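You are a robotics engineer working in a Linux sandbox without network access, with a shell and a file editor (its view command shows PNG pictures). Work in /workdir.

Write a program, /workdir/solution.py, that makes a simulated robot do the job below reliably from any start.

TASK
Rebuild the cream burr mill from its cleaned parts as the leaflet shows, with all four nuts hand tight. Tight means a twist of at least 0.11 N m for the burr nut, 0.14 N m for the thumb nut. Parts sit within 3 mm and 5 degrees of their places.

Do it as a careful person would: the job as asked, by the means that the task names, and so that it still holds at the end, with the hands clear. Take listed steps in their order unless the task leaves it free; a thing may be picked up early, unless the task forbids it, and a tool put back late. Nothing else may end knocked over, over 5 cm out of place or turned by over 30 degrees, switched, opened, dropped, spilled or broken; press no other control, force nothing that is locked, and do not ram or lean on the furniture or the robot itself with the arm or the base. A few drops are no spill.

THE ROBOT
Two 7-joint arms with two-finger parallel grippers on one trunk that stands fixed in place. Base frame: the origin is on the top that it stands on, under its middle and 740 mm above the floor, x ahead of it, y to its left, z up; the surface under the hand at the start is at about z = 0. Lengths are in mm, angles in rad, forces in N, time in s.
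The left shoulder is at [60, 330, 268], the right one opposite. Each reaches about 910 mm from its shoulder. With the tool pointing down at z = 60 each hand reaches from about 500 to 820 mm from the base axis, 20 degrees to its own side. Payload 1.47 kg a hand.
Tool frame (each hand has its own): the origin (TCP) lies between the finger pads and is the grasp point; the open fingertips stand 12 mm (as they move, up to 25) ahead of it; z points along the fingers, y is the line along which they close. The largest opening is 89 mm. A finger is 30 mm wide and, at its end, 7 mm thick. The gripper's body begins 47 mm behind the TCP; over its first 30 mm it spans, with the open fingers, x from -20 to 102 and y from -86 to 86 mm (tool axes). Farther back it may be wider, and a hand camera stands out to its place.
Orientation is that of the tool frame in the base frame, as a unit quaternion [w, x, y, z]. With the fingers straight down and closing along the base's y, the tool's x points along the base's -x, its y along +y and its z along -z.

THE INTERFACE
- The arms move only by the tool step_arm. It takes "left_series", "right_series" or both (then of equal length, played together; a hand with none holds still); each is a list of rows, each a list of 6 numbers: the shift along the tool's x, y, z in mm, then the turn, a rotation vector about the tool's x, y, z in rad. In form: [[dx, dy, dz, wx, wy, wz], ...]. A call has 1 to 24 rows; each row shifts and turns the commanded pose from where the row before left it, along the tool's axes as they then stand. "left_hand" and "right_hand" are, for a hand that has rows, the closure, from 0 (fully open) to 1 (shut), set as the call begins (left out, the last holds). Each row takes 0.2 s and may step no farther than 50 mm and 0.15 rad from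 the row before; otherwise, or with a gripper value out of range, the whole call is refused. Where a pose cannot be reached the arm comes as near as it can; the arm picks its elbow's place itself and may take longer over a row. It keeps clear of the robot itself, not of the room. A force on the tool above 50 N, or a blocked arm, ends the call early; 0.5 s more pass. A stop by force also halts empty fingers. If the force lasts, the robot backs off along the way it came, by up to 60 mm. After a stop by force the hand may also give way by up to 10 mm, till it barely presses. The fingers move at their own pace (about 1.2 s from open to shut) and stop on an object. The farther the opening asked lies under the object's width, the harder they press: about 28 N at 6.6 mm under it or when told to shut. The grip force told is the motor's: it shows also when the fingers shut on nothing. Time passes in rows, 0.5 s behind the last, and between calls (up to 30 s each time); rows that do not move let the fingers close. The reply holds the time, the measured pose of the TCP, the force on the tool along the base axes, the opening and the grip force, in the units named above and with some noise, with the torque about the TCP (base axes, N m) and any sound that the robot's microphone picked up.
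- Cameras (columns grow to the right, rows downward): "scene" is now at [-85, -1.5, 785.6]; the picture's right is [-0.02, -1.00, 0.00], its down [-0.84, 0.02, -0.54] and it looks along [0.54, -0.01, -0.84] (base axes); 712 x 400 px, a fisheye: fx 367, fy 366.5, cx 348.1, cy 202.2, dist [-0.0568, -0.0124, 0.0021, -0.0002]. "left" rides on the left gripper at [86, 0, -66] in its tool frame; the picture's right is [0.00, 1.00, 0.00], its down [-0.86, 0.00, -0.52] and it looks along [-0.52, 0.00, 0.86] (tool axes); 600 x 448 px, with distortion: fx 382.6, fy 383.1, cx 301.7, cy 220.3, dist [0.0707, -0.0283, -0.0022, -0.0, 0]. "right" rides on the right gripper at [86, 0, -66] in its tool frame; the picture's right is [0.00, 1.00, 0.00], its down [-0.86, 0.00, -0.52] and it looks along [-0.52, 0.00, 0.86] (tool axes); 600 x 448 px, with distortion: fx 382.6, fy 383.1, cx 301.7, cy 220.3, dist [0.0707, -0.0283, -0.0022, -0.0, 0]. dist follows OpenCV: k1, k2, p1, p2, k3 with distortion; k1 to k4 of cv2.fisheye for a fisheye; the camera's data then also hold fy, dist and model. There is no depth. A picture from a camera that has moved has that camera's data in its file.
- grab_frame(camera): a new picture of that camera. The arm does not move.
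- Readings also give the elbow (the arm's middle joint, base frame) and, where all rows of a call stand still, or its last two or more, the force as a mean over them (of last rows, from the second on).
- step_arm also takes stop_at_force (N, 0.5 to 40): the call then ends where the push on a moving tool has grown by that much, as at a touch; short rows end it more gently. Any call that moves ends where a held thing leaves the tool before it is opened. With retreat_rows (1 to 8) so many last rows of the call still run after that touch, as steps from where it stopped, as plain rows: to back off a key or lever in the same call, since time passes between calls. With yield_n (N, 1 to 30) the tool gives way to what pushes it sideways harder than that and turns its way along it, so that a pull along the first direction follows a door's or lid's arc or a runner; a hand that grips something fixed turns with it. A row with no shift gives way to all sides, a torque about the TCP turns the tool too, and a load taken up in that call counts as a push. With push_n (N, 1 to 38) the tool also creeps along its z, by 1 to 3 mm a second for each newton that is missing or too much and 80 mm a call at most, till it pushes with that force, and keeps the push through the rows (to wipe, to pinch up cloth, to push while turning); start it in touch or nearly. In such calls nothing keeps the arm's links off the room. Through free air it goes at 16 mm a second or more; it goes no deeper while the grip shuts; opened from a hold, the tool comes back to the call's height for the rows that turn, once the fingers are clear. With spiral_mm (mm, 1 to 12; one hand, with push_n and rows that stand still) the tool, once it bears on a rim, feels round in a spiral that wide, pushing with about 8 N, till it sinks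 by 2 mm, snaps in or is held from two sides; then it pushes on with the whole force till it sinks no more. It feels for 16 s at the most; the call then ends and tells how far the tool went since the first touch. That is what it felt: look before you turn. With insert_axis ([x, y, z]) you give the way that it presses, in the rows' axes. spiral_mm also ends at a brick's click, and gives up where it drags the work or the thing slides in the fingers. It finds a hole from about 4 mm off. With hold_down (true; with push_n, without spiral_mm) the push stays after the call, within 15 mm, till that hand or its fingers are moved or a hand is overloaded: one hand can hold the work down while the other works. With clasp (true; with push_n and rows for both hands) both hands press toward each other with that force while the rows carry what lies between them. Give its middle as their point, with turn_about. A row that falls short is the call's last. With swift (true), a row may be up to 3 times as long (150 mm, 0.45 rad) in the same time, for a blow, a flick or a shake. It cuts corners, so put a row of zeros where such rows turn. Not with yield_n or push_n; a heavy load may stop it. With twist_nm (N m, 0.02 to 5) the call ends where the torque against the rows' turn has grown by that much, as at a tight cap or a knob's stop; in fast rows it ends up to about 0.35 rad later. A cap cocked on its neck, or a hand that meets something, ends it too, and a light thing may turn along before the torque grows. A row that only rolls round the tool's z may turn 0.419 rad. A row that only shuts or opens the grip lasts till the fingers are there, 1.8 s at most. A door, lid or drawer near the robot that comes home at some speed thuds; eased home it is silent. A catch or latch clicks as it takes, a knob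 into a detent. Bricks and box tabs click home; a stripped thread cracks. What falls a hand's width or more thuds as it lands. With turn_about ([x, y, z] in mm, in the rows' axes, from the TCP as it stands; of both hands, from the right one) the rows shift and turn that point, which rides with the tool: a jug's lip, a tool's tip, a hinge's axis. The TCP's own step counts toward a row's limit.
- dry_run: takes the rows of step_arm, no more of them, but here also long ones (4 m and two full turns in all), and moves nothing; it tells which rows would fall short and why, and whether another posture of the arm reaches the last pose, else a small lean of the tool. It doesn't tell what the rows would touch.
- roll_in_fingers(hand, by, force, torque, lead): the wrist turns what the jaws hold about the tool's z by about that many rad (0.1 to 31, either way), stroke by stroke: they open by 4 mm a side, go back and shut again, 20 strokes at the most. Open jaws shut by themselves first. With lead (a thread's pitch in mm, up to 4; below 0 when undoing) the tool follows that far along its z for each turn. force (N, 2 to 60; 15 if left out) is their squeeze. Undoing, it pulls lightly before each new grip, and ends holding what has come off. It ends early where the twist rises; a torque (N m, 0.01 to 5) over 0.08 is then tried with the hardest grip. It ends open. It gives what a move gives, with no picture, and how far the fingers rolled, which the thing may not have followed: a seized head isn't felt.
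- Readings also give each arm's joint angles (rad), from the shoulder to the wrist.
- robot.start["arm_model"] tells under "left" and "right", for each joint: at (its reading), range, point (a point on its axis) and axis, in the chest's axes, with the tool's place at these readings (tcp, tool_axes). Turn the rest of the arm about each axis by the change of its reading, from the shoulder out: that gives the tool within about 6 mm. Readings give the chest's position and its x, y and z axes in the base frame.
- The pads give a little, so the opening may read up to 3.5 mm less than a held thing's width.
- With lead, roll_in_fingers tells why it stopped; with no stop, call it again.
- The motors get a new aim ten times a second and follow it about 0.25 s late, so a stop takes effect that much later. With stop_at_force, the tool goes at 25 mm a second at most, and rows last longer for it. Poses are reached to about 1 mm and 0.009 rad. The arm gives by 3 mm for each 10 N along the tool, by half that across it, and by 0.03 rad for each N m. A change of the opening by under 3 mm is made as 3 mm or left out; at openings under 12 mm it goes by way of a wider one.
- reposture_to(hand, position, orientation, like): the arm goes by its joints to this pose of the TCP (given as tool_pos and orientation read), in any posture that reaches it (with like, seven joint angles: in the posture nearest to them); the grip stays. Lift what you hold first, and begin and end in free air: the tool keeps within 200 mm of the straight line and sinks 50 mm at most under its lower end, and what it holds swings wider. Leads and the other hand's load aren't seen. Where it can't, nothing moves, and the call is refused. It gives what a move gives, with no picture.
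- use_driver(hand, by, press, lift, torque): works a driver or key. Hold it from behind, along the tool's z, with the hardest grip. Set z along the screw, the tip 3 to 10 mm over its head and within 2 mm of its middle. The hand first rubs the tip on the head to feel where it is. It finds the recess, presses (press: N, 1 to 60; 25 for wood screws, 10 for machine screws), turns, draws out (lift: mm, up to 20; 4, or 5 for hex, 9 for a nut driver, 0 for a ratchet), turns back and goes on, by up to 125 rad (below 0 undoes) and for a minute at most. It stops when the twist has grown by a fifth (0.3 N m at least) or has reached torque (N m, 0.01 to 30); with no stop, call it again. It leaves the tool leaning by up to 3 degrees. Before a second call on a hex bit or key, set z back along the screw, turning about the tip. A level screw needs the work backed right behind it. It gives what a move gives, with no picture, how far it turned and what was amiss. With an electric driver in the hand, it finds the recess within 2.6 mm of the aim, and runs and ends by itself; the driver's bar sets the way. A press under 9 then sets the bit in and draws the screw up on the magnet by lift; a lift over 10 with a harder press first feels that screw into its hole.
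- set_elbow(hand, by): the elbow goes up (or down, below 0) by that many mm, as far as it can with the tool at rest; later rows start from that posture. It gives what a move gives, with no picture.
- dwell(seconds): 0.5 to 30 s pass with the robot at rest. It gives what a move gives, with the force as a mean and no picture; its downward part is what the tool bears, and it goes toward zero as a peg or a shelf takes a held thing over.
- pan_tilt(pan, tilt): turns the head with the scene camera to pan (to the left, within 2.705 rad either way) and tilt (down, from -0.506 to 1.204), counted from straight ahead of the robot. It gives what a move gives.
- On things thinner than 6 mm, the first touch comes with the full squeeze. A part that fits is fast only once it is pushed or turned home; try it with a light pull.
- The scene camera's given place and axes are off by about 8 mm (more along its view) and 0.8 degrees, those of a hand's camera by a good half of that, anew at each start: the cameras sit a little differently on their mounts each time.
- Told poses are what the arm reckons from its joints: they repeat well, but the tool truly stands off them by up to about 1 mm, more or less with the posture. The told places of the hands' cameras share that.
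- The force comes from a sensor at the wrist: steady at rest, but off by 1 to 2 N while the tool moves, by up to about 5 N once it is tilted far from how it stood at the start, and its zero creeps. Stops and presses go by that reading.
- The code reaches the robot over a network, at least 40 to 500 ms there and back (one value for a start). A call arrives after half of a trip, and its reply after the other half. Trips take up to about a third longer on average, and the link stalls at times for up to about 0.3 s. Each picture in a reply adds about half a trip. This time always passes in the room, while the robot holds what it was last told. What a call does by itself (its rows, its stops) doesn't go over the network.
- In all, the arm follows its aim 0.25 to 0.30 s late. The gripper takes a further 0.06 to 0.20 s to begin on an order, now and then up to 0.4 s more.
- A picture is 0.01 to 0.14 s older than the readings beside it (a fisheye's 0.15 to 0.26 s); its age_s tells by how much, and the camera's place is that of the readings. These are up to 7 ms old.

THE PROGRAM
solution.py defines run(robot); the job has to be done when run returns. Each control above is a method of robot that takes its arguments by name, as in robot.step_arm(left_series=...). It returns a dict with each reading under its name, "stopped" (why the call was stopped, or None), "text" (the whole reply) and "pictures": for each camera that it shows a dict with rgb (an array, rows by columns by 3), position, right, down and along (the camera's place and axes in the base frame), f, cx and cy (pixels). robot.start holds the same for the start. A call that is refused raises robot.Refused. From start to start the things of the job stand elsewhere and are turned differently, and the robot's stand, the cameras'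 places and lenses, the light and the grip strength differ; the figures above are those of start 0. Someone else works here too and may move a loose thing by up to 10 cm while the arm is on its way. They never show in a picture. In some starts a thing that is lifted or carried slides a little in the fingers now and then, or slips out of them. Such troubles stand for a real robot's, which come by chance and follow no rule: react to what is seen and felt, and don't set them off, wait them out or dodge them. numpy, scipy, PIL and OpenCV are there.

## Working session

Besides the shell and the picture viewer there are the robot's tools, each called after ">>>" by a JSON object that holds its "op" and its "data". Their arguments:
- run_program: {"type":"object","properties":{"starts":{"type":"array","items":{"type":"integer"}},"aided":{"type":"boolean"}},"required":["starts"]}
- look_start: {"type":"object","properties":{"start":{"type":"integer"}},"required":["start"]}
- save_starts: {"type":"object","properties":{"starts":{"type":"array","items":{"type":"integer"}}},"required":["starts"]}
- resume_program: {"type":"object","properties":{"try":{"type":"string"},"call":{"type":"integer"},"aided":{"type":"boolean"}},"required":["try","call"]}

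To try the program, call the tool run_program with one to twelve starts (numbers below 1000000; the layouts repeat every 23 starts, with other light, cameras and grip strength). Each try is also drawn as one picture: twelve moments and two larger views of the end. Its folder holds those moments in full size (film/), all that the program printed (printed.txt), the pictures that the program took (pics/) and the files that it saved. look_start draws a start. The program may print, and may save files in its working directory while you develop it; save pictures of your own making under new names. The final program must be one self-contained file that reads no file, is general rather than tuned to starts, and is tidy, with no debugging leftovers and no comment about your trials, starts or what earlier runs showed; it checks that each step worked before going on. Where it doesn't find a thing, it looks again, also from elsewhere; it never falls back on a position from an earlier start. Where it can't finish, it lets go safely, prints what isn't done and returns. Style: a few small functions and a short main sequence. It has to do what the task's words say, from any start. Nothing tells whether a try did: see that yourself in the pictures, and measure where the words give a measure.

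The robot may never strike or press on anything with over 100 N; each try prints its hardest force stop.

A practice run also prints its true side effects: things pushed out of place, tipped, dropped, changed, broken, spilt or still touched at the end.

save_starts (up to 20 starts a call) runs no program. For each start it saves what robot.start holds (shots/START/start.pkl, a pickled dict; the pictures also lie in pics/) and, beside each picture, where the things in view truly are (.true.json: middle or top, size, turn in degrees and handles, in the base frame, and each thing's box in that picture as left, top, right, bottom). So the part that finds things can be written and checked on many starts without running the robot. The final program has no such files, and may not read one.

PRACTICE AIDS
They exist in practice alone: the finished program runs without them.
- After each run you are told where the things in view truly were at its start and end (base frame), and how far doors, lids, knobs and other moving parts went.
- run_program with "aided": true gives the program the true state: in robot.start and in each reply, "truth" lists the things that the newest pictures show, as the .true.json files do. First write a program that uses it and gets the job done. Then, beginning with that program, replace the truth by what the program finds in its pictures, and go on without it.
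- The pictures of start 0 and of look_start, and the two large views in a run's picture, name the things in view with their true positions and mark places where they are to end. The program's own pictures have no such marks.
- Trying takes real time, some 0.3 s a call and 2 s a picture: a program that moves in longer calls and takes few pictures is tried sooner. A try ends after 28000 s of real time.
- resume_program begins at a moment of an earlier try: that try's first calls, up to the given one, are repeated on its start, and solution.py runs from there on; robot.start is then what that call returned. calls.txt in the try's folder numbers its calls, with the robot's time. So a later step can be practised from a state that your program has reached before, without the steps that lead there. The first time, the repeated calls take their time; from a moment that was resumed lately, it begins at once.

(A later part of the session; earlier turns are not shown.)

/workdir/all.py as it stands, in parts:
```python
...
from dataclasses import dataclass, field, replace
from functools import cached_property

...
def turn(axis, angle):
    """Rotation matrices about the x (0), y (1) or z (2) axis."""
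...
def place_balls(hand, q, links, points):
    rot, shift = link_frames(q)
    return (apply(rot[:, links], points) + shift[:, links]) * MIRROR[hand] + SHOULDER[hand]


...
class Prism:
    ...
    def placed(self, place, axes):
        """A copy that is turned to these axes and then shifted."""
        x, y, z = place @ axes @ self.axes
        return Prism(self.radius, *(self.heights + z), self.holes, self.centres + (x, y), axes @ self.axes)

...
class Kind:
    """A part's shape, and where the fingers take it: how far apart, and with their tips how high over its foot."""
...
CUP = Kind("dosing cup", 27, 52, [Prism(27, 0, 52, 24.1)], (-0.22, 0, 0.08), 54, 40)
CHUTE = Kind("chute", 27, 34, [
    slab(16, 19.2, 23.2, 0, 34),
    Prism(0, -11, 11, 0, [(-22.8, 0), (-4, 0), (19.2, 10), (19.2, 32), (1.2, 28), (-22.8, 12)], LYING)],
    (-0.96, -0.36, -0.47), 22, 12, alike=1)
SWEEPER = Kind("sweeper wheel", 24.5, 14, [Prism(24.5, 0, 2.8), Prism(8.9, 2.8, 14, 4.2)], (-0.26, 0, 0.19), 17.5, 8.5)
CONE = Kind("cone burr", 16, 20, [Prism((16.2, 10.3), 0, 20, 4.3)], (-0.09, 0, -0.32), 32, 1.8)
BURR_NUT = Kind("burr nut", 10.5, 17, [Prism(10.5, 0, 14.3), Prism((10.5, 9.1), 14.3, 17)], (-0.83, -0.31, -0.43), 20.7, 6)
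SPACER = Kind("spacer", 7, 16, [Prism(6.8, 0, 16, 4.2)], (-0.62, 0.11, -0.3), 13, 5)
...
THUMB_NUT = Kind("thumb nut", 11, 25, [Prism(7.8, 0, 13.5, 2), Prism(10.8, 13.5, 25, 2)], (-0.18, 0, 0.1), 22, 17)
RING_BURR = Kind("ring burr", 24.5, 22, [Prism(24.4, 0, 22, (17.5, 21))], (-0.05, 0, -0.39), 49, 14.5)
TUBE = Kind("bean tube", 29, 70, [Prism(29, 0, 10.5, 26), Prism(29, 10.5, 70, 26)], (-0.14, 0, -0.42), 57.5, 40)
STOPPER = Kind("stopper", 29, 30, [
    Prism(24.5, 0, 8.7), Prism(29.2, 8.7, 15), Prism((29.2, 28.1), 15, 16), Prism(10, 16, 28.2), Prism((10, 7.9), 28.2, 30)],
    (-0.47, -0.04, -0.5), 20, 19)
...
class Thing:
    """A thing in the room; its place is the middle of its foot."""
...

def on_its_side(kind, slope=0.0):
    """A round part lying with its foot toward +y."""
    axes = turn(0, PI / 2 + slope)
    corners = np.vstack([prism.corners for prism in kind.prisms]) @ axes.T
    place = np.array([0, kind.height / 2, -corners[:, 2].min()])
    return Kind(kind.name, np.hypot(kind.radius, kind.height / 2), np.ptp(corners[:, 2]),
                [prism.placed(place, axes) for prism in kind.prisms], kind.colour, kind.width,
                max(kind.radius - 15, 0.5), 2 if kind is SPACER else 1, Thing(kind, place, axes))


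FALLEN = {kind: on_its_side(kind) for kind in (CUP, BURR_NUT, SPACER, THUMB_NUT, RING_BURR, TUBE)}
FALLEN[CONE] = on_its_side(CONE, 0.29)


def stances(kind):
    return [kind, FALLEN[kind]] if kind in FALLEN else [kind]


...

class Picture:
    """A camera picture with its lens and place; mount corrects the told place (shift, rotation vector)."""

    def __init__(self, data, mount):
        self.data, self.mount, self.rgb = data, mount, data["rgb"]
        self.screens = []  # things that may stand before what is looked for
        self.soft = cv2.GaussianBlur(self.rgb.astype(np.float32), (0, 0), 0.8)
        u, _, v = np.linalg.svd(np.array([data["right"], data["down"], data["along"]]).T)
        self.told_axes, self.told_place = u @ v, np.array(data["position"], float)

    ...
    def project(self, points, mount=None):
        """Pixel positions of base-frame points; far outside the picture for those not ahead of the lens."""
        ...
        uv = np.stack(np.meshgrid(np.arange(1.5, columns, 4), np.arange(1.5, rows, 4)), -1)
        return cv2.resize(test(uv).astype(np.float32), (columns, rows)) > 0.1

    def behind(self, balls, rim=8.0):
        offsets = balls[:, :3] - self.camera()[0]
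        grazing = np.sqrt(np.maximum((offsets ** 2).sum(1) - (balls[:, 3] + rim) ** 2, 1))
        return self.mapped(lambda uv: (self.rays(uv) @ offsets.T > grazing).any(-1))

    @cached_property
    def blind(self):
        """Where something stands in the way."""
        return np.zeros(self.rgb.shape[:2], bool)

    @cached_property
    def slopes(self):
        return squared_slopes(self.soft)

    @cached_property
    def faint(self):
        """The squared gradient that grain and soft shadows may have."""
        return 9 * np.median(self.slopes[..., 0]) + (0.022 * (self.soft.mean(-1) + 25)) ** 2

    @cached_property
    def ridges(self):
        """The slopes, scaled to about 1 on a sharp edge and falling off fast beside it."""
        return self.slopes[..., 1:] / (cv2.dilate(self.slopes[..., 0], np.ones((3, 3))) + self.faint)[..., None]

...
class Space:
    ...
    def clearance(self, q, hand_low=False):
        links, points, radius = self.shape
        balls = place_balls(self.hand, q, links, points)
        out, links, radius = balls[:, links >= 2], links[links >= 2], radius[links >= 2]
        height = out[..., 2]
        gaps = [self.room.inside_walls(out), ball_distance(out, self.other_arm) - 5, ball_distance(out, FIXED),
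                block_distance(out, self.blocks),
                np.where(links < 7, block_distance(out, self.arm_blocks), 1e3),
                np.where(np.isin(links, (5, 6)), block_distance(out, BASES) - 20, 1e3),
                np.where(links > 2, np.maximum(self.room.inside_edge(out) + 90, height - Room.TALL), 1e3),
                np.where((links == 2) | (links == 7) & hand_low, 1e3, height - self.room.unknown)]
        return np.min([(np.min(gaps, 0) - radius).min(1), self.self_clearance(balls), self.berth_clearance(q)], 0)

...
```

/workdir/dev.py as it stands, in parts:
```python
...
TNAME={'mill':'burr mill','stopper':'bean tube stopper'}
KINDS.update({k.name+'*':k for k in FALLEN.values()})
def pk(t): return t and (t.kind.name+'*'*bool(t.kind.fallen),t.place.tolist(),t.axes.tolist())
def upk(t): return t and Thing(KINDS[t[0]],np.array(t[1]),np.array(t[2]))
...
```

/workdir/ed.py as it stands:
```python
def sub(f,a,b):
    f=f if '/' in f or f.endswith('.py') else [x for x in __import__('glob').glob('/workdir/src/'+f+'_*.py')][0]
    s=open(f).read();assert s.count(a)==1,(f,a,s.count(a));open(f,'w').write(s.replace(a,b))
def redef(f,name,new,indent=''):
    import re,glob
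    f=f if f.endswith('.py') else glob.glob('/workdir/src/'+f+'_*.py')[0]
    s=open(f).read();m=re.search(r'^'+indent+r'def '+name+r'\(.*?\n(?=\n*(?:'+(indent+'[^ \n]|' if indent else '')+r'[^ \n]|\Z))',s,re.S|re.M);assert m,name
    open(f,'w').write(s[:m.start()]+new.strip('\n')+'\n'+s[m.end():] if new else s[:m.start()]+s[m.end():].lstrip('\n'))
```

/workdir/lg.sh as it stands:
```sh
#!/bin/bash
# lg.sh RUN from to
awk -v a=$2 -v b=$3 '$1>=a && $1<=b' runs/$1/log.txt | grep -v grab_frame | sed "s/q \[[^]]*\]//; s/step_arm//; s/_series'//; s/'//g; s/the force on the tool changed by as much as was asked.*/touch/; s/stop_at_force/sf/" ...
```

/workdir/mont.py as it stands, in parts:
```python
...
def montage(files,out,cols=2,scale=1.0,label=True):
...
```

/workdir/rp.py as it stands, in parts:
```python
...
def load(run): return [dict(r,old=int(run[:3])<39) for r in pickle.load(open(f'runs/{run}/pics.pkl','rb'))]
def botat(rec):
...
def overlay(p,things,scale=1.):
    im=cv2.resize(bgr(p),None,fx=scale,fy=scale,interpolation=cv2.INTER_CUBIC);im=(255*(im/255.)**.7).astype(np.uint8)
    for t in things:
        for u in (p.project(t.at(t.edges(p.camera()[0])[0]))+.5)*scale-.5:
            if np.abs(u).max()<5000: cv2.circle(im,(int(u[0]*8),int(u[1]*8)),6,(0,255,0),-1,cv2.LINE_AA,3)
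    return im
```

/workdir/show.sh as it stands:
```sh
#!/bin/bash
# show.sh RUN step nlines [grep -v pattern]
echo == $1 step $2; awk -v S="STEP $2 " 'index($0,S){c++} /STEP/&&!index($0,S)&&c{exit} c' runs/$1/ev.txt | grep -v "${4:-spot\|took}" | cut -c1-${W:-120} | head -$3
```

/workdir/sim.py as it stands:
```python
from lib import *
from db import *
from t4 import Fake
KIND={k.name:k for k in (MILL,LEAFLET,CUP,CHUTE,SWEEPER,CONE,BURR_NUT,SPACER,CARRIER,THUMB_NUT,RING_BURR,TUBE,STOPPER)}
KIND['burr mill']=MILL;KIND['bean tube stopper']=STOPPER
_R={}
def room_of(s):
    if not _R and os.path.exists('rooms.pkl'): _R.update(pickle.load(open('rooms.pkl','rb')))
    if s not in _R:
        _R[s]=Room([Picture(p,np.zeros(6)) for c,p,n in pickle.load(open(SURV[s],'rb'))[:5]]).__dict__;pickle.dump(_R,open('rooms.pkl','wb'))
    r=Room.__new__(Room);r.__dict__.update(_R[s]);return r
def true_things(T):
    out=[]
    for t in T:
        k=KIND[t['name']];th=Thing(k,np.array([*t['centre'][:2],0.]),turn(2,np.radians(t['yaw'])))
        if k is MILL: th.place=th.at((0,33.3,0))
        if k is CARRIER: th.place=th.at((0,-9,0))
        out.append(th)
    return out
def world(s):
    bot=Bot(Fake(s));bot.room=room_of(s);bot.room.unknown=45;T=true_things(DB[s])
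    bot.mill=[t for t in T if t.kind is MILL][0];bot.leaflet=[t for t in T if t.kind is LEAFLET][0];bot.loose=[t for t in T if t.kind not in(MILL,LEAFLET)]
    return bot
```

```bash
cd /workdir; for s in 14 15 22 5; do echo "=== $s"; tail -n 30 runs/040_start$s/ev.txt | cut -c1-170; done; ls runs/040_start5; cat runs/040_start5/printed.txt | tail
```

```text
=== 14
271   x carry_out it stands otherwise than it seemed
271 STEP 3 cone burr t=501 real=577
271  take right pitch 0.3 cost 0.6 [325.6 178.8]
274   spot* 12.8 e(14.3,-1.6,11.0) y-101.6 TILT115 0.36/1.00 c0.82
274   x take it stands otherwise than it seemed
274   x stand_up it stands otherwise than it seemed
274   x carry_out it stands otherwise than it seemed
274 STEP 3 cone burr t=504 real=580
274  take right pitch 0.3 cost 0.5 [338.3 178.4]
276   spot* 4.6 e(17.4,1.8,11.0) y-164.8 TILT115 0.34/1.00 c0.71
276   x take it stands otherwise than it seemed
276   x stand_up it stands otherwise than it seemed
276   x carry_out it stands otherwise than it seemed
276 STEP 3 cone burr t=506 real=581
276  take right pitch 0.3 cost 0.7 [341.4 181.8]
278   spot* 3.5 e(14.4,0.1,11.0) y-101.6 TILT115 0.32/1.00 c0.85
278   x take it stands otherwise than it seemed
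278   x stand_up it stands otherwise than it seemed
278   x carry_out it stands otherwise than it seemed
319 survey 11 pics, missing []
319 STEP 3 cone burr t=569 real=636
319  take right pitch 0.3 cost 1.0 [325.4 177. ]
324   spot* 12.1 e(13.5,-2.1,11.0) y-101.5 TILT115 0.37/1.00 c0.82
324   x take it stands otherwise than it seemed
324   x stand_up it stands otherwise than it seemed
324   x carry_out it stands otherwise than it seemed
324   x put_aside it has slipped out of the fingers
324   x put_aside it has slipped out of the fingers
326 TRUTH [('burr mill', [0.0, 171.0], 0), ('dosing cup', [14.0, 66.0], 0), ('chute', [74.0, 110.0], 2), ('sweeper wheel', [125.0, 139.0], 0), ('cone burr', [-11.0, 39.0]
326 END real=648 cpu=78
=== 15
321 STEP 1 chute t=649 real=690
321  take right pitch -0.15 cost 0.4 [288.6 103.6]
325   spot 2.6 e(2.4,-1.2,5.0) y90.1 TILT90 0.30/1.00 c0.96
325   x take it stands otherwise than it seemed
325   x carry_out it stands otherwise than it seemed
325 STEP 1 chute t=683 real=705
325  take right pitch -0.15 cost 0.3 [290.4 101.8]
327   spot 7.0 e(-4.1,1.3,5.0) y9.1 TILT90 0.25/1.00 c0.47
327   x take it stands otherwise than it seemed
327   x carry_out it stands otherwise than it seemed
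327 STEP 1 chute t=686 real=707
327  take right pitch -0.15 cost 0.5 [283.9 104.3]
329   spot 5.5 e(-0.5,5.4,5.0) y89.4 TILT90 0.24/1.00 c0.77
329   x take it stands otherwise than it seemed
329   x carry_out it stands otherwise than it seemed
329 STEP 1 chute t=690 real=709
329  take right pitch -0.15 cost 0.4 [287.5 108.4]
331   spot 5.1 e(-3.3,1.2,5.0) y9.6 TILT90 0.29/1.00 c0.64
331   x take it stands otherwise than it seemed
331   x carry_out it stands otherwise than it seemed
370 survey 12 pics, missing []
370 STEP 1 chute t=759 real=782
370  take right pitch -0.15 cost 0.5 [285.9 103.2]
374   spot 0.9 e(-2.8,0.8,5.0) y8.6 TILT90 0.25/1.00 c0.54
374   x take it stands otherwise than it seemed
374   x carry_out it stands otherwise than it seemed
374   x put_aside it has slipped out of the fingers
374   x put_aside it has slipped out of the fingers
376 TRUTH [('burr mill', [0.0, 171.0], 0), ('dosing cup', [14.0, 66.0], 0), ('chute', [-5.0, 32.0], 90), ('sweeper wheel', [0.0, 14.0], 0), ('cone burr', [0.0, 20.0], 0),
376 END real=799 cpu=133
=== 22
331   x carry_out it stands otherwise than it seemed
468 survey 38 pics, missing ['chute']
468 STEP 1 chute t=951 real=1148
468   x carry_out it is not to be seen
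480 found 2 []
616 survey 38 pics, missing ['chute']
616 STEP 1 chute t=1274 real=1483
616   x carry_out it is not to be seen
626 found 2 []
669 survey 13 pics, missing []
669 STEP 1 chute t=1393 real=1581
669  take left pitch 0.0 cost 0.5 [209.2 101.2]
676   spot 10.9 e(-0.6,0.4,0.0) y178.7 TILT90 0.30/1.00 c0.71
676   x take it stands otherwise than it seemed
676   x carry_out it stands otherwise than it seemed
676 STEP 1 chute t=1435 real=1600
676  take left pitch 0.0 cost 0.3 [217.4 108.4]
678   spot 10.1 e(-6.8,-7.7,0.0) y-178.7 TILT90 0.26/1.00 c0.86
680   spot 2.6 e(-7.8,-10.1,0.0) y-178.3 TILT90 0.22/1.00 c0.72
681   x take it stands otherwise than it seemed
681   x carry_out it stands otherwise than it seemed
808 survey 36 pics, missing ['chute']
808 STEP 1 chute t=1708 real=1901
808   x carry_out it is not to be seen
820 found 2 []
949 survey 36 pics, missing ['chute']
949   x put_aside it has slipped out of the fingers
949   x put_aside it has slipped out of the fingers
951 TRUTH [('burr mill', [0.0, 171.0], 0), ('dosing cup', [14.0, 66.0], 0), ('chute', [0.0, 46.0], 90), ('sweeper wheel', [0.0, 14.0], 0), ('burr carrier', [0.0, 16.0], 0
951 END real=2237 cpu=936
=== 5
49 mount left [ 1.7  0.7 -1. ] [  0.9   0.1 -15.9]
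55 mount right [-1.1  2.2 -1.1] [-1.1 -0.7  4.2]
126 survey 36 pics, missing ['cone burr']
126  take right pitch 0.0 cost 0.7 [354.5 157.3]
131   spot 0.8 e(-1.1,1.0,-0.0) 0.61/1.00 c0.99
134   spot 0.5 e(-0.7,0.6,-0.0) 0.59/0.96 c0.91
137   spot 0.2 e(-0.6,0.4,-0.0) 0.49/0.81 c0.76
139   spot 0.6 e(-0.2,0.9,0.0) 0.42/0.74 c0.82
140  took 17.6 24.0 [-0.3  0.4  0.8]
144   lower 0.10045175556873431 F [ 0.1  0.5 -0.2]
146  take left pitch 0.3 cost 0.6 [273.3 365.6]
calls.txt
ev.txt
film
film.png
log.txt
pics
printed.txt
solution.py
```

```bash
cd /workdir; tail -n 5 runs/040_start5/calls.txt | cut -c1-250; tail -n 6 runs/040_start5/log.txt | cut -c1-250; cat runs/040_start5/printed.txt; head -n 5 runs/040_start5/ev.txt; free -m; for s in 13 16 17 18 19 20 21 1; do tail -n 1 runs/040_start$s/ev.txt; done; du -sh runs/040_start*/pics.pkl; df -h /workdir | tail -1
```

```text
145 274.7 s step_arm
146 278.4 s step_arm
147 281.6 s step_arm
148 284.6 s reposture_to
149 287.0 s reposture_to
143 270.4 step_arm {'right_series': (6, [0.12, -1.04, 56.3, -0.0, 0.0, -0.0]), 'stop_at_force': 6} [414.9  96.8  46.9] F [ 0.5  0.3 -0.6] Tz -0.01 gap 17.6 24.4 q [0.92, 0.52, -0.04, 1.88, 0.03, 0.74, 2.42] 
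144 273.6 step_arm {'right_series': (14, [-0.03, -0.03, 20.6, 0.0, 0.0, 0.0]), 'stop_at_force': 4} [415.   96.9  33.4] F [ 0.1  0.5 -0.2] Tz 0.0 gap 17.6 24.0 q [0.92, 0.55, -0.04, 1.88, 0.04, 0.71, 2.42] stopped in row 12 (right hand): the force on 
145 274.7 step_arm {'right_series': (1, [0.0, 0.0, 0.0, 0.0, 0.0, 0.0]), 'right_hand': 0.7123595505617977} [415.1  96.9  33.3] F [ 0.3  0.3 -0.5] Tz 0.0 gap 25.7 0.1 q [0.92, 0.55, -0.04, 1.88, 0.04, 0.71, 2.42] 
146 278.4 step_arm {'right_series': (4, [0.1, -0.1, -70.0, 0.0, 0.0, 0.0]), 'stop_at_force': 10} [415.3  96.4 103.9] F [ 0.2  0.4 -0.4] Tz 0.0 gap 25.7 0.0 q [0.92, 0.42, -0.05, 1.85, 0.03, 0.87, 2.42] 
147 281.6 step_arm {'left_series': (1, [0.0, 0.0, 0.0, 0.0, 0.0, 0.0]), 'left_hand': 0.550561797752809} [ -69.5   43.4 1024. ] F [-0.1 -4.2 -1.2] Tz 0.52 gap 40.0 0.1 q [0.35, -0.45, 0.0, 1.1, 0.01, 0.6, -0.0] 
148 284.6 reposture_to {'hand': 'right'} [-97.4  84.4 591.9] F [ 0.9 -1.  -0.6] Tz 0.15 gap 25.7 0.1 q [1.0, -0.01, 0.06, 1.47, 0.02, 0.74, 1.21] 
49 mount left [ 1.7  0.7 -1. ] [  0.9   0.1 -15.9]
55 mount right [-1.1  2.2 -1.1] [-1.1 -0.7  4.2]
126 survey 36 pics, missing ['cone burr']
126  take right pitch 0.0 cost 0.7 [354.5 157.3]
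131   spot 0.8 e(-1.1,1.0,-0.0) 0.61/1.00 c0.99
               total        used        free      shared  buff/cache   available
Mem:            3984         283        3784          13          81        3700
Swap:              0           0           0
729 END real=1733 cpu=72
793 END real=1912 cpu=73
734 END real=1804 cpu=70
840 END real=1973 cpu=85
760 END real=1807 cpu=70
801 END real=2010 cpu=76
734 END real=1960 cpu=66
986 END real=2185 cpu=236
55M	runs/040_start1/pics.pkl
50M	runs/040_start13/pics.pkl
22M	runs/040_start14/pics.pkl
29M	runs/040_start15/pics.pkl
41M	runs/040_start16/pics.pkl
36M	runs/040_start17/pics.pkl
50M	runs/040_start18/pics.pkl
43M	runs/040_start19/pics.pkl
41M	runs/040_start20/pics.pkl
33M	runs/040_start21/pics.pkl
67M	runs/040_start22/pics.pkl
/dev/vda        252G  6.2G   75G   8% /
```

```bash
cd /workdir; W=140 ./show.sh 040_start14 3 16 xxx; grep -n "STEP 1 " runs/040_start15/ev.txt | head -3; awk '$1>=130 && $1<=321' runs/040_start15/ev.txt | cut -c1-140 | head -60; echo; awk '$1>=60 && $1<=331' runs/040_start22/ev.txt | cut -c1-140 | head -60
```

```text
== 040_start14 step 3
192 STEP 3 cone burr t=359 real=379
192  take left pitch 0.0 cost 0.4 [325.4 176.5]
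197   spot 2.7 e(1.4,0.3,0.0) 0.51/1.00 c0.96
199   spot 0.1 e(1.3,0.2,0.0) 0.49/1.00 c0.93
203   spot 0.5 e(0.8,0.1,0.0) 0.45/1.00 c0.75
205   spot 0.6 e(1.4,0.6,0.0) 0.50/0.79 c0.72
206 ! step_arm stopped in row 4 (left hand): the held thing left the tool
207   x take it has slipped out of the fingers
207   x carry_out it has slipped out of the fingers
214 found 1 [('cone burr*', 'e(1.0,-4.2,11.0) y-163.3 TILT115')]
214 STEP 3 cone burr t=399 real=494
214  take right pitch 0.3 cost 0.8 [325.  175.8]
218   spot* 12.9 e(13.7,-2.5,11.0) y-102.5 TILT115 0.39/1.00 c0.82
218   x take it stands otherwise than it seemed
218   x stand_up it stands otherwise than it seemed
218   x carry_out it stands otherwise than it seemed
17:104 STEP 1 chute t=210 real=251
25:125 STEP 1 chute t=250 real=277
37:204 STEP 1 chute t=400 real=496
132   spot 1.4 e(-0.5,-1.8,-0.0) y-0.5 0.64/1.00 c0.71
135   spot 0.7 e(-1.1,-2.2,-0.0) y-0.3 0.63/1.00 c0.50
138   spot 1.9 e(-2.1,-3.8,-0.0) y0.2 0.37/0.86 c0.74
140   spot 2.1 e(-2.9,-1.7,0.0) y-2.5 0.37/0.51 c0.64
141  took 22.1 27.8 [ 0.2 -1.6  0.4]
155 ! step_arm stopped in row 3 (left hand): the held thing left the tool
155   x set_down the arm did not keep to its way (stopped in row 3 (left hand): the held thing left the tool; the commanded pose is now the 
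155   x carry_out the arm did not keep to its way (stopped in row 3 (left hand): the held thing left the tool; the commanded pose is now the
167 found 3 []
204 survey 11 pics, missing []
204 STEP 1 chute t=400 real=496
204  take left pitch 0.0 cost 0.3 [271.6  68.4]
210   spot 1.9 e(-1.2,-5.3,5.0) y98.6 TILT90 0.24/1.00 c0.96
212   spot 1.5 e(-1.3,-6.8,5.0) y100.7 TILT90 0.23/1.00 c0.95
215   spot 2.0 e(-3.3,-6.9,5.0) y97.3 TILT90 0.22/1.00 c0.58
217   spot 5.9 e(0.8,-3.9,5.0) y77.2 TILT88 0.15/0.45 c0.80
218  took 22.1 27.3 [-4.3 -0.2 -0.2]
228   grip [0. 0. 0.] t1 e(0.3,-4.2,4.8) y74.1 TILT87 0.14/0.45
228   mill [-0.1 -0.8  0. ] e(0.8,-1.6,0.0) y-0.1 0.53/0.34 seat [0. 0. 0.]
231   x fit the hand met something
231   x carry_out the hand met something
242   lower 0.5188578655563987 F [-0.1 -0.1 -0.2]
244 STEP 1 chute t=502 real=561
244  take right pitch 0.0 cost 0.3 [297.5 107.5]
250   spot 3.5 e(6.1,-2.6,5.0) y101.2 TILT90 0.24/1.00 c0.94
253   spot 2.3 e(8.4,-2.0,5.0) y105.5 TILT90 0.20/1.00 c0.71
257   spot 1.2 e(7.5,-2.8,5.0) y88.1 TILT90 0.17/0.75 c0.17
259   spot 2.9 e(6.6,-7.7,5.0) y75.4 TILT88 0.14/0.47 c0.29
260  took 22.1 27.2 [3.  0.9 0.9]
267   grip [0. 0. 0.] t0 e(-7.1,-8.5,4.2) y72.5 TILT87 0.07/0.46
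267   mill [-1.  2.  0.] e(-0.3,0.5,0.0) y-0.2 0.54/0.35 seat [0. 0. 0.]
270   x fit the hand met something
270   x carry_out the hand met something
279   lower -0.10508571266586131 F [0.1 0.1 0.3]
321 survey 12 pics, missing []
321 STEP 1 chute t=649 real=690
321  take right pitch -0.15 cost 0.4 [288.6 103.6]

65 mount left [ 2.7 -5.5 -0.3] [ 1.1 -0.9  0.4]
65 mount right [-4.2 -4.  -8.3] [ 2.   0.5 -2.5]
66 survey 14 pics, missing []
66 STEP 0 dosing cup t=102 real=183
66  take right pitch 0.0 cost 0.2 [276.1 230.1]
72   spot 1.3 e(-0.7,-0.3,0.0) 0.57/1.00 c0.47
74   spot 0.3 e(-0.5,-0.6,0.0) 0.54/1.00 c0.20
78   spot 0.6 e(-0.3,-0.1,-0.0) 0.47/1.00 c0.23
80   spot 0.4 e(-0.3,-0.3,0.0) 0.45/0.75 c0.34
81  took 53.1 27.2 [ 1.3 -0.3 -0.4]
92   grip [0. 0. 0.] t1 e(0.4,1.1,0.6) 0.55/0.75
92   mill [-2. -1.  0.] e(-1.3,0.5,0.0) y0.3 0.50/0.53 seat [0. 0. 0.]
96   grip [0. 0. 0.] t0 e(-0.3,0.2,0.5) 0.51/0.75
96   mill [0.4 0.  0. ] e(-0.9,0.2,0.0) y-0.2 0.52/0.27 seat [0. 0. 0.]
99   lower [  0.2 -95.6  14.3] F [ 0.1 -0.2  0.1]
102   seat dosin [-0.1  0.3  0.6] t2 0.60/1.00 0.58/1.00 true e(-1.0,0.0,-0.0)
102 STEP 1 chute t=189 real=249
102  take right pitch -0.15 cost 0.4 [180.5 124.3]
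108   spot 1.3 e(-1.2,0.2,0.0) y-0.0 0.72/1.00 c0.99
110   spot 0.4 e(-0.7,0.2,0.0) y-0.0 0.74/1.00 c0.93
114   spot 0.5 e(-0.7,-0.2,0.0) y0.1 0.72/0.98 c0.83
116   spot 0.2 e(-0.3,-1.1,0.0) y0.1 0.77/0.58 c0.71
117  took 22.0 27.1 [-0.3  0.2  0.4]
121 ! step_arm heard: thud | stopped in row 5 (right hand): the held thing left the tool
121   x fit the arm did not keep to its way (stopped in row 5 (right hand): the held thing left the tool; the commanded pose is now the meas
121   x carry_out the arm did not keep to its way (stopped in row 5 (right hand): the held thing left the tool; the commanded pose is now th
126 found 2 []
257 survey 37 pics, missing ['chute']
257 STEP 1 chute t=498 real=722
257   x carry_out it is not to be seen
270 found 3 []
316 survey 13 pics, missing []
316 STEP 1 chute t=630 real=825
316  take right pitch 0.0 cost 0.2 [214.2 104. ]
323   spot 1.4 e(-4.4,-5.3,0.0) y1.1 TILT90 0.50/1.00 c0.84
323   x take it stands otherwise than it seemed
323   x carry_out it stands otherwise than it seemed
323 STEP 1 chute t=669 real=842
323  take left pitch 0.0 cost 0.6 [213.6 102.7]
331   spot 4.6 e(0.1,-4.2,0.0) y179.4 TILT90 0.29/1.00 c0.60
331   x take it stands otherwise than it seemed
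331   x carry_out it stands otherwise than it seemed
```

```bash
cd /workdir; (dmesg 2>/dev/null | grep -i "oom\|killed" | tail -5); grep -h "survey\|x carry\|!" runs/040_start{13,16,17,18,19,20,21,1}/ev.txt | cut -c1-150; for s in 13 16 17 18 19 20 21 1; do echo == $s; grep TRUTH runs/040_start$s/ev.txt | sed "s/[()' ]//g; s/\.0//g" | cut -c1-420; done
```

```text
55 survey 12 pics, missing []
61 survey 12 pics, missing []
743 ! step_arm stopped in row 4 (left hand): the held thing left the tool
747 ! step_arm stopped in row 4 (left hand): the held thing left the tool
57 survey 12 pics, missing []
690 ! step_arm stopped in row 4 (left hand): the held thing left the tool
63 survey 14 pics, missing []
100   x carry_out it is not where it was
58 survey 12 pics, missing []
68   x carry_out it is not where it was
57 survey 12 pics, missing []
59 survey 12 pics, missing []
688 ! step_arm stopped in row 4 (left hand): the held thing left the tool
61 survey 13 pics, missing []
229   x carry_out no free way for the arm
241   x carry_out no free way for the arm
341 survey 31 pics, missing ['spacer']
554   x carry_out it is not to be seen
== 13
729TRUTH[burrmill,[0,171],0,dosingcup,[14,66],0,chute,[74,110],2,sweeperwheel,[125,139],0,coneburr,[139,159],0,burrcarrier,[141,157],0,spacer,[125,141],0,spacer,[125,141],0,spacer,[125,141],0,beantube,[157,227],0,beantubestopper,[219,249],0,thumbnut,[146,171],0,thumbnut,[146,171],0,thumbnut,[146,171],0,leaflet,[0,265],0]
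== 16
793TRUTH[burrmill,[0,171],0,dosingcup,[14,66],0,chute,[74,110],2,sweeperwheel,[125,139],0,coneburr,[139,159],0,burrcarrier,[141,157],0,ringburr,[146,168],0,spacer,[125,141],0,spacer,[125,141],0,spacer,[125,141],0,beantube,[157,227],0,beantubestopper,[219,249],0,burrnut,[159,176],0,thumbnut,[146,171],0,thumbnut,[146,171],0,leaflet,[0,265],0]
== 17
734TRUTH[burrmill,[0,171],0,dosingcup,[14,66],0,chute,[74,110],2,sweeperwheel,[125,139],0,coneburr,[139,159],0,burrcarrier,[141,157],0,spacer,[125,141],0,spacer,[125,141],0,spacer,[125,141],0,beantube,[157,227],0,beantubestopper,[219,249],0,burrnut,[159,176],0,thumbnut,[146,171],0,thumbnut,[146,171],0,thumbnut,[146,171],0]
== 18
840TRUTH[burrmill,[0,171],0,dosingcup,[14,66],0,chute,[74,110],2,sweeperwheel,[125,139],0,coneburr,[139,159],0,burrcarrier,[141,157],0,spacer,[125,141],0,spacer,[125,141],0,spacer,[125,141],0,beantube,[157,227],0,beantubestopper,[219,249],0,burrnut,[159,176],0,thumbnut,[146,171],0,thumbnut,[146,171],0,thumbnut,[146,171],0]
== 19
760TRUTH[burrmill,[0,171],0,dosingcup,[14,66],0,chute,[74,110],2,sweeperwheel,[125,139],0,coneburr,[139,159],0,burrcarrier,[141,157],0,spacer,[125,141],0,spacer,[125,141],0,spacer,[125,141],0,beantube,[157,227],0,beantubestopper,[219,249],0,burrnut,[159,176],0,thumbnut,[146,171],0,thumbnut,[146,171],0,thumbnut,[146,171],0,leaflet,[0,265],0]
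== 20
801TRUTH[burrmill,[0,171],0,dosingcup,[14,66],0,chute,[74,110],2,sweeperwheel,[125,139],0,coneburr,[139,159],0,burrcarrier,[141,157],0,spacer,[125,141],0,spacer,[125,141],0,spacer,[125,141],0,beantube,[157,227],0,beantubestopper,[219,249],0,burrnut,[159,176],0,thumbnut,[146,171],0,thumbnut,[146,171],0]
== 21
734TRUTH[burrmill,[0,171],0,dosingcup,[14,66],0,chute,[74,110],2,sweeperwheel,[125,139],0,coneburr,[139,159],0,burrcarrier,[141,157],0,spacer,[125,141],0,spacer,[125,141],0,beantube,[157,227],0,beantubestopper,[219,249],0,burrnut,[159,176],0,thumbnut,[146,171],0,thumbnut,[146,171],0,thumbnut,[146,171],0]
== 1
986TRUTH[burrmill,[0,171],0,dosingcup,[14,66],0,chute,[74,110],2,sweeperwheel,[125,139],0,coneburr,[139,159],0,burrcarrier,[141,157],0,spacer,[125,141],0,spacer,[125,141],0,spacer,[125,141],0,beantube,[157,227],0,beantubestopper,[219,249],0,burrnut,[159,176],0,thumbnut,[146,171],0,thumbnut,[146,171],0,thumbnut,[146,171],0]
```

View /workdir/runs/040_start13/film.png

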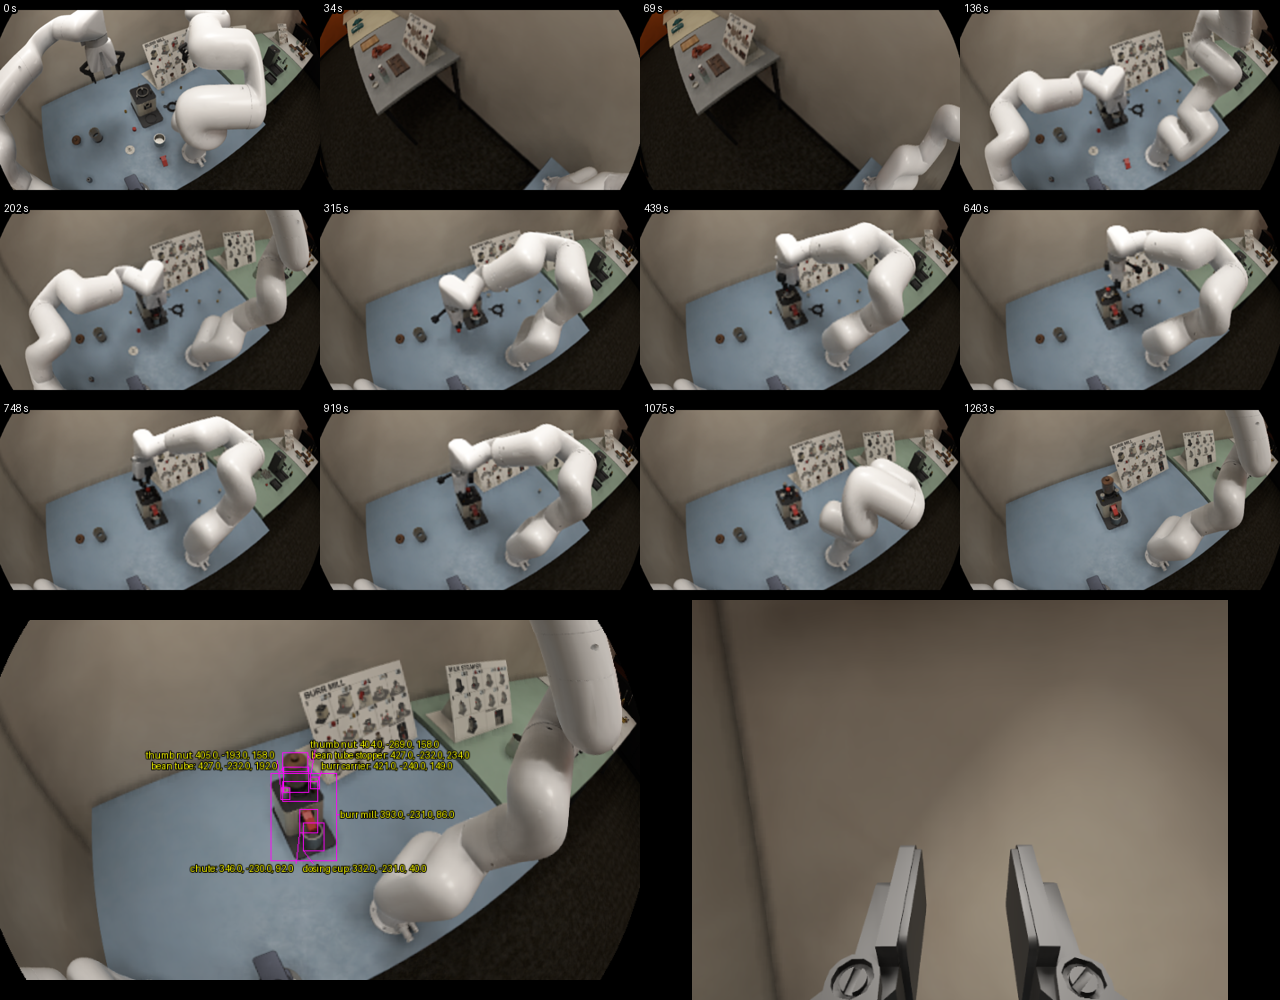

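```bash
cd /workdir; for r in runs/038_start* runs/040_start*; do awk -v R=$r '/STEP/{s=$4" "$5; n++} / took/{k++} /left the tool/&&!/x /{print R, $1, s, "lift#",k, $0}' $r/ev.txt | cut -c1-150; done; ./lg.sh 040_start16 738 750; cat v.py
```

```text
runs/038_start0 389 cone burr lift# 8 389 ! step_arm stopped in row 4 (right hand): the held thing left the tool
runs/038_start11 426 spacer t=645 lift# 10 426 ! step_arm stopped in row 3 (right hand): the held thing left the tool
runs/038_start3 371 spacer t=585 lift# 8 371 ! step_arm stopped in row 2 (left hand): the held thing left the tool
runs/038_start7 217 cone burr lift# 3 217 ! step_arm stopped in row 2 (right hand): the held thing left the tool
runs/040_start14 206 cone burr lift# 4 206 ! step_arm stopped in row 4 (left hand): the held thing left the tool
runs/040_start15 155 chute t=250 lift# 2 155 ! step_arm stopped in row 3 (left hand): the held thing left the tool
runs/040_start16 743 bean tube lift# 17 743 ! step_arm stopped in row 4 (left hand): the held thing left the tool
runs/040_start16 747 bean tube lift# 17 747 ! step_arm stopped in row 4 (left hand): the held thing left the tool
runs/040_start17 690 bean tube lift# 14 690 ! step_arm stopped in row 4 (left hand): the held thing left the tool
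runs/040_start21 688 bean tube lift# 14 688 ! step_arm stopped in row 4 (left hand): the held thing left the tool
runs/040_start22 121 chute t=189 lift# 2 121 ! step_arm heard: thud | stopped in row 5 (right hand): the held thing left the tool
738 1445.3  {left: (9, [0.05, -0.02, -43.57, -0.0, -0.0, -0.0])} [  0.1   0.3 266.8] F [ 0.5  0.5 -1.1] Tz -0.01 gap 65.3 0.1  
739 1446.8  {left: (1, [0.0, 0.0, 0.0, 0.0, 0.0, 0.0]), left_hand: 0.4269662921348315} [ -0.2   0.4 266.3] F [ 0.5  0.6 -1. ] Tz -0.01 gap 51.2 0.1  
741 1449.3  {left: (1, [0.11, -0.22, 8.49, 0.0, 0.0, -0.0]), sf: 6} [ -0.2   0.5 257.4] F [ 0.5  0.5 -0.9] Tz -0.01 gap 51.2 0.0  
742 1455.1  {left: (24, [-0.73, -0.14, 22.33, 0.0, 0.0, -0.0]), sf: 24} [ -0.2   2.2 249.1] F [-6.4  3.3 20.1] Tz -0.01 gap 48.8 5.2  
743 1456.7  {left: (4, [0.05, 0.02, -16.97, 0.0, -0.01, -0.01])} [ -1.1   0.2 252.9] F [ 0.5  0.5 -1. ] Tz -0.01 gap 50.8 0.2  stopped in row 4 (left hand): the held thing left the tool
745 1459.0  {left: (1, [-1.25, 0.41, -2.77, -0.01, -0.0, 0.0]), sf: 6} [ -0.2  -1.1 255.4] F [ 0.5  0.6 -1. ] Tz -0.01 gap 50.8 0.0  
746 1465.2  {left: (24, [0.87, 0.33, 20.33, 0.0, 0.01, 0.0]), sf: 32} [ -0.1   1.3 248.5] F [-8.   3.9 22.1] Tz 0.02 gap 50.3 7.0  
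747 1466.6  {left: (4, [0.17, 0.03, -17.57, 0.0, -0.02, -0.0])} [ -0.7  -0.3 249.3] F [0.7 0.1 0.1] Tz 0.0 gap 48.5 0.0  stopped in row 4 (left hand): the held thing left the tool
748 1467.7  {left: (1, [0.0, 0.0, 0.0, 0.0, 0.0, 0.0]), left_hand: 0.4269662921348315} [ -0.5  -0.3 249.1] F [ 0.5  0.4 -0.9] Tz -0.02 gap 51.2 0.0  
750 1470.6  {left: (2, [-0.22, -0.06, -22.83, 0.0, 0.0, 0.0]), sf: 10} [ -0.4   0.1 272.9] F [ 0.4  0.5 -1.2] Tz -0.02 gap 51.2 0.0  
# usage: v.py RUN n1 n2 ... : crops round the gripper's work zone with truth overlay (red) of things in view
from rp import *
from sim import true_things
def view(run,ns,scale=1.,crop=None,cols=3,extra=None):
    P=load(run);ims=[]
    for n in ns:
        rec=min(P,key=lambda r:abs(r['n']-n));b,p=botat(rec)
        th=[b.held(rec['cam'])] if rec['cam'] in HANDS and b.grips[rec['cam']] else []
        im=overlay(p,th+(extra(b,p) if extra else []),scale)
        if crop: x0,y0,x1,y1=(int(c*scale) for c in crop);im=im[y0:y1,x0:x1].copy()
        cv2.putText(im,str(rec['n']),(3,14),0,.5,(0,255,255),1);ims.append(im)
    montage(ims,'/tmp/v.png',cols)
if __name__=='__main__': view(sys.argv[1],[int(a) for a in sys.argv[2:]],1.5,(180,130,420,400))
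```

```bash
cd /workdir; cat > t.py <<'E'
from bench import *
ims=[]
for run,ns,name in (('040_start14',(218,274,276),'cone burr'),('040_start15',(210,250,325),'chute'),('040_start22',(323,331,676),'chute')):
    P=load(run)
    for n in ns:
        r=min(P,key=lambda r:abs(r['n']-n));b,p=botat(r)
        t=[x for x in r['now']['truth'] if x['name']==name][0]
        if n==ns[0]: print(t)
        u=p.project(np.array(t['centre'],float)).astype(int);im=overlay(p,[],2.5)
        x,y=(u*2.5).astype(int);im=np.pad(im,((200,200),(200,200),(0,0)))[y:y+400,x:x+400].copy();ims.append(im)
montage(ims,'/tmp/v.png',3)
E
python3 t.py
```

```text
{'name': 'cone burr', 'centre': [324.0, 180.0, 14.0], 'size': [32.0, 32.0, 20.0], 'yaw': -160.0, 'tilt': 115, 'foot_top_z': [-11.0, 39.0]}
{'name': 'chute', 'centre': [271.0, 73.0, 14.0], 'size': [32.0, 46.0, 34.0], 'yaw': -149.0, 'tilt': 90, 'foot_top_z': [-5.0, 32.0]}
{'name': 'chute', 'centre': [218.0, 108.0, 23.0], 'size': [32.0, 46.0, 34.0], 'yaw': -41.0, 'tilt': 90, 'foot_top_z': [0.0, 46.0]}
```

View /tmp/v.png

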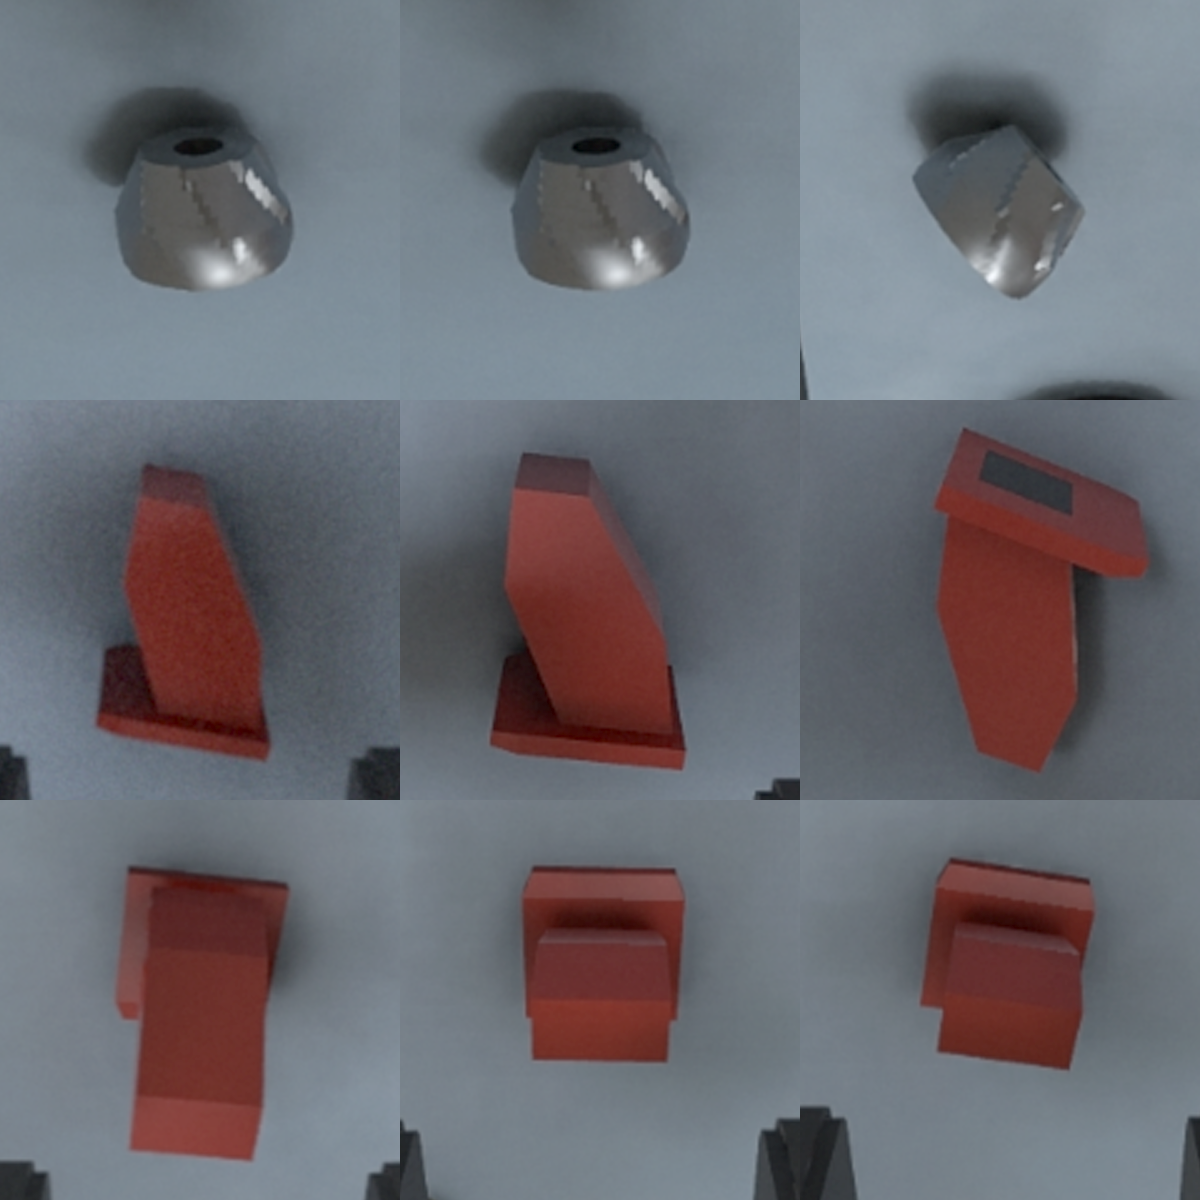

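```bash
cd /workdir; cp -r src /tmp/src_040; cat ed.py; cat pv.py | head -40; cat lib.py; cat > e1.py <<'E'
from ed import *
redef('c','on_its_side','''def at_rest(kind, tilt, spin=0.0, width=None):
    """A part as it lies when it has been spun about its axis and then tipped over toward -y; angles in degrees."""
    axes = turn(0, np.radians(tilt)) @ turn(2, np.radians(spin))
    corners = np.vstack([prism.corners for prism in kind.prisms]) @ axes.T
    size = np.ptp(corners, axis=0)
    place = -corners.min(0) - size * (0.5, 0.5, 0)
    return Kind(kind.name, np.hypot(*(corners + place).T[:2]).max(), size[2],
                [prism.placed(place, axes) for prism in kind.prisms], kind.colour, width or size[0],
                max(size[2] / 2 - 15, 0.5), kind.alike if tilt == 180 else 1 + (kind is SPACER), Thing(kind, place, axes))
''')
sub('c','''FALLEN = {kind: on_its_side(kind) for kind in (CUP, BURR_NUT, SPACER, THUMB_NUT, RING_BURR, TUBE)}
FALLEN[CONE] = on_its_side(CONE, 0.29)
''','''FALLEN = [*(at_rest(kind, 90) for kind in (CUP, BURR_NUT, SPACER, THUMB_NUT, RING_BURR, TUBE)),
          *(at_rest(kind, 180) for kind in (CUP, SWEEPER, CONE, BURR_NUT, THUMB_NUT, STOPPER)),
          at_rest(CONE, 115), at_rest(STOPPER, 148), at_rest(CHUTE, 90, 83, 46), at_rest(CHUTE, 90, -83, 46),
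          *(at_rest(CHUTE, tilt, 180, 22) for tilt in (90, 198, 213))]
''')
redef('c','stances','''def stances(kind):
    return [kind] + [stance for stance in FALLEN if stance.proper is kind]
''')
sub('a','from functools import cached_property','from functools import cached_property, lru_cache')
sub('d','''class Picture:
''','''def recent(method):
    """A property that is remembered for the last few pictures only, to spare memory."""
    return property(lru_cache(maxsize=5)(method))


class Picture:
''')
sub('d','''        self.soft = cv2.GaussianBlur(self.rgb.astype(np.float32), (0, 0), 0.8)
''','')
sub('d','''    @cached_property
    def slopes(self):''','''    @recent
    def soft(self):
        return cv2.GaussianBlur(self.rgb.astype(np.float32), (0, 0), 0.8)

    @recent
    def slopes(self):''')
sub('d','''    @cached_property
    def faint(self):''','''    @recent
    def faint(self):''')
sub('d','''    @cached_property
    def ridges(self):''','''    @recent
    def ridges(self):''')
sub('e','''        links, points, radius = self.shape
        balls = place_balls(self.hand, q, links, points)
        out,''','''        if len(q) > 80:
            return np.r_[self.clearance(q[:80], hand_low), self.clearance(q[80:], hand_low)]
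        links, points, radius = self.shape
        balls = place_balls(self.hand, q, links, points)
        out,''')
E
python3 e1.py; sed -i "s/KINDS.update({k.name+'\*':k for k in FALLEN.values()})/def kname(k): return k.name+('*%d'%stances(k.proper).index(k) if k.fallen else '')\nKINDS.update({kname(k):k for k in FALLEN});KINDS.update({k.name+'*':k for k in FALLEN[::-1] if k.alike<24})/" dev.py rp.py; sed -i "s/(t.kind.name+'\*'\*bool(t.kind.fallen),/(kname(t.kind),/" dev.py; grep -n "kname" dev.py rp.py | cut -c1-150
```

```text
def sub(f,a,b):
    f=f if '/' in f or f.endswith('.py') else [x for x in __import__('glob').glob('/workdir/src/'+f+'_*.py')][0]
    s=open(f).read();assert s.count(a)==1,(f,a,s.count(a));open(f,'w').write(s.replace(a,b))
def redef(f,name,new,indent=''):
    import re,glob
    f=f if f.endswith('.py') else glob.glob('/workdir/src/'+f+'_*.py')[0]
    s=open(f).read();m=re.search(r'^'+indent+r'def '+name+r'\(.*?\n(?=\n*(?:'+(indent+'[^ \n]|' if indent else '')+r'[^ \n]|\Z))',s,re.S|re.M);assert m,name
    open(f,'w').write(s[:m.start()]+new.strip('\n')+'\n'+s[m.end():] if new else s[:m.start()]+s[m.end():].lstrip('\n'))
from sim import *
def crop(pic,things,size=260,gamma=.6,pad=1.35,dots=True,centre=None,rad=None):
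    t=things[0];eye=pic.camera()[0];c=t.at((0,0,t.kind.height/2)) if centre is None else centre
    uv=pic.project(c);r=(rad or np.hypot(t.kind.radius,t.kind.height/2)*pad)*pic.data['f']/((c-eye)@pic.camera()[1][:,2]);k=size/2/r
    M=np.array([[k,0,size/2-k*uv[0]],[0,k,size/2-k*uv[1]]])
    im=cv2.warpAffine(pic.rgb[...,::-1].copy(),M,(size,size),flags=cv2.INTER_CUBIC);im=(255*(im/255.)**gamma).astype(np.uint8)
    if dots:
        for t in things:
            for p in pic.project(t.at(t.edges(eye)[0]))@M[:,:2].T+M[:,2]:
                if np.abs(p).max()<5000: cv2.circle(im,(int(p[0]*8),int(p[1]*8)),7,(0,255,0),-1,cv2.LINE_AA,3)
    return im
def label(im,s): cv2.putText(im,s,(3,12),0,0.4,(0,255,255),1);return im
def pose_of(n,h):
    w,x,y,z=n[h+'_orientation'];return np.array(n[h+'_tool_pos']),Rotation.from_quat([x,y,z,w]).as_matrix()
CAM=np.array([[0,1,0],[-0.856,0,-0.517],[-0.517,0,0.856]]).T
def mkpic(p,mount=None,gap=89,n=None,h=None):
    pic=Picture(p,np.zeros(6) if mount is None else mount.copy());ax=pic.told_axes@CAM.T;u,_,v=np.linalg.svd(ax);ax=u@v
    pic.tool=pic.told_place-ax@EYE,ax
    if n is not None:
        gap=n[h+'_finger_gap'];pic.tool=np.array(n[h+'_tool_pos']),ax;pic.told_place=pic.tool[0]+ax@EYE
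    pic.gap=gap;pic.blind=pic.covered([fingers(*pic.tool,gap)],3);return pic
import glob,pickle,warnings,time,sys,json
exec(compile(''.join(open(f).read() for f in sorted(glob.glob('src/[a-z]_*.py'))),'all.py','exec'))
open('all.py','w').write(''.join(open(f).read() for f in sorted(glob.glob('src/[a-z]_*.py'))))
from mont import montage
np.set_printoptions(precision=1,suppress=True,linewidth=200)
dev.py:11:def kname(k): return k.name+('*%d'%stances(k.proper).index(k) if k.fallen else '')
dev.py:12:KINDS.update({kname(k):k for k in FALLEN});KINDS.update({k.name+'*':k for k in FALLEN[::-1] if k.alike<24})
dev.py:13:def pk(t): return t and (kname(t.kind),t.place.tolist(),t.axes.tolist())
rp.py:4:def kname(k): return k.name+('*%d'%stances(k.proper).index(k) if k.fallen else '')
rp.py:5:KINDS.update({kname(k):k for k in FALLEN});KINDS.update({k.name+'*':k for k in FALLEN[::-1] if k.alike<24})
```

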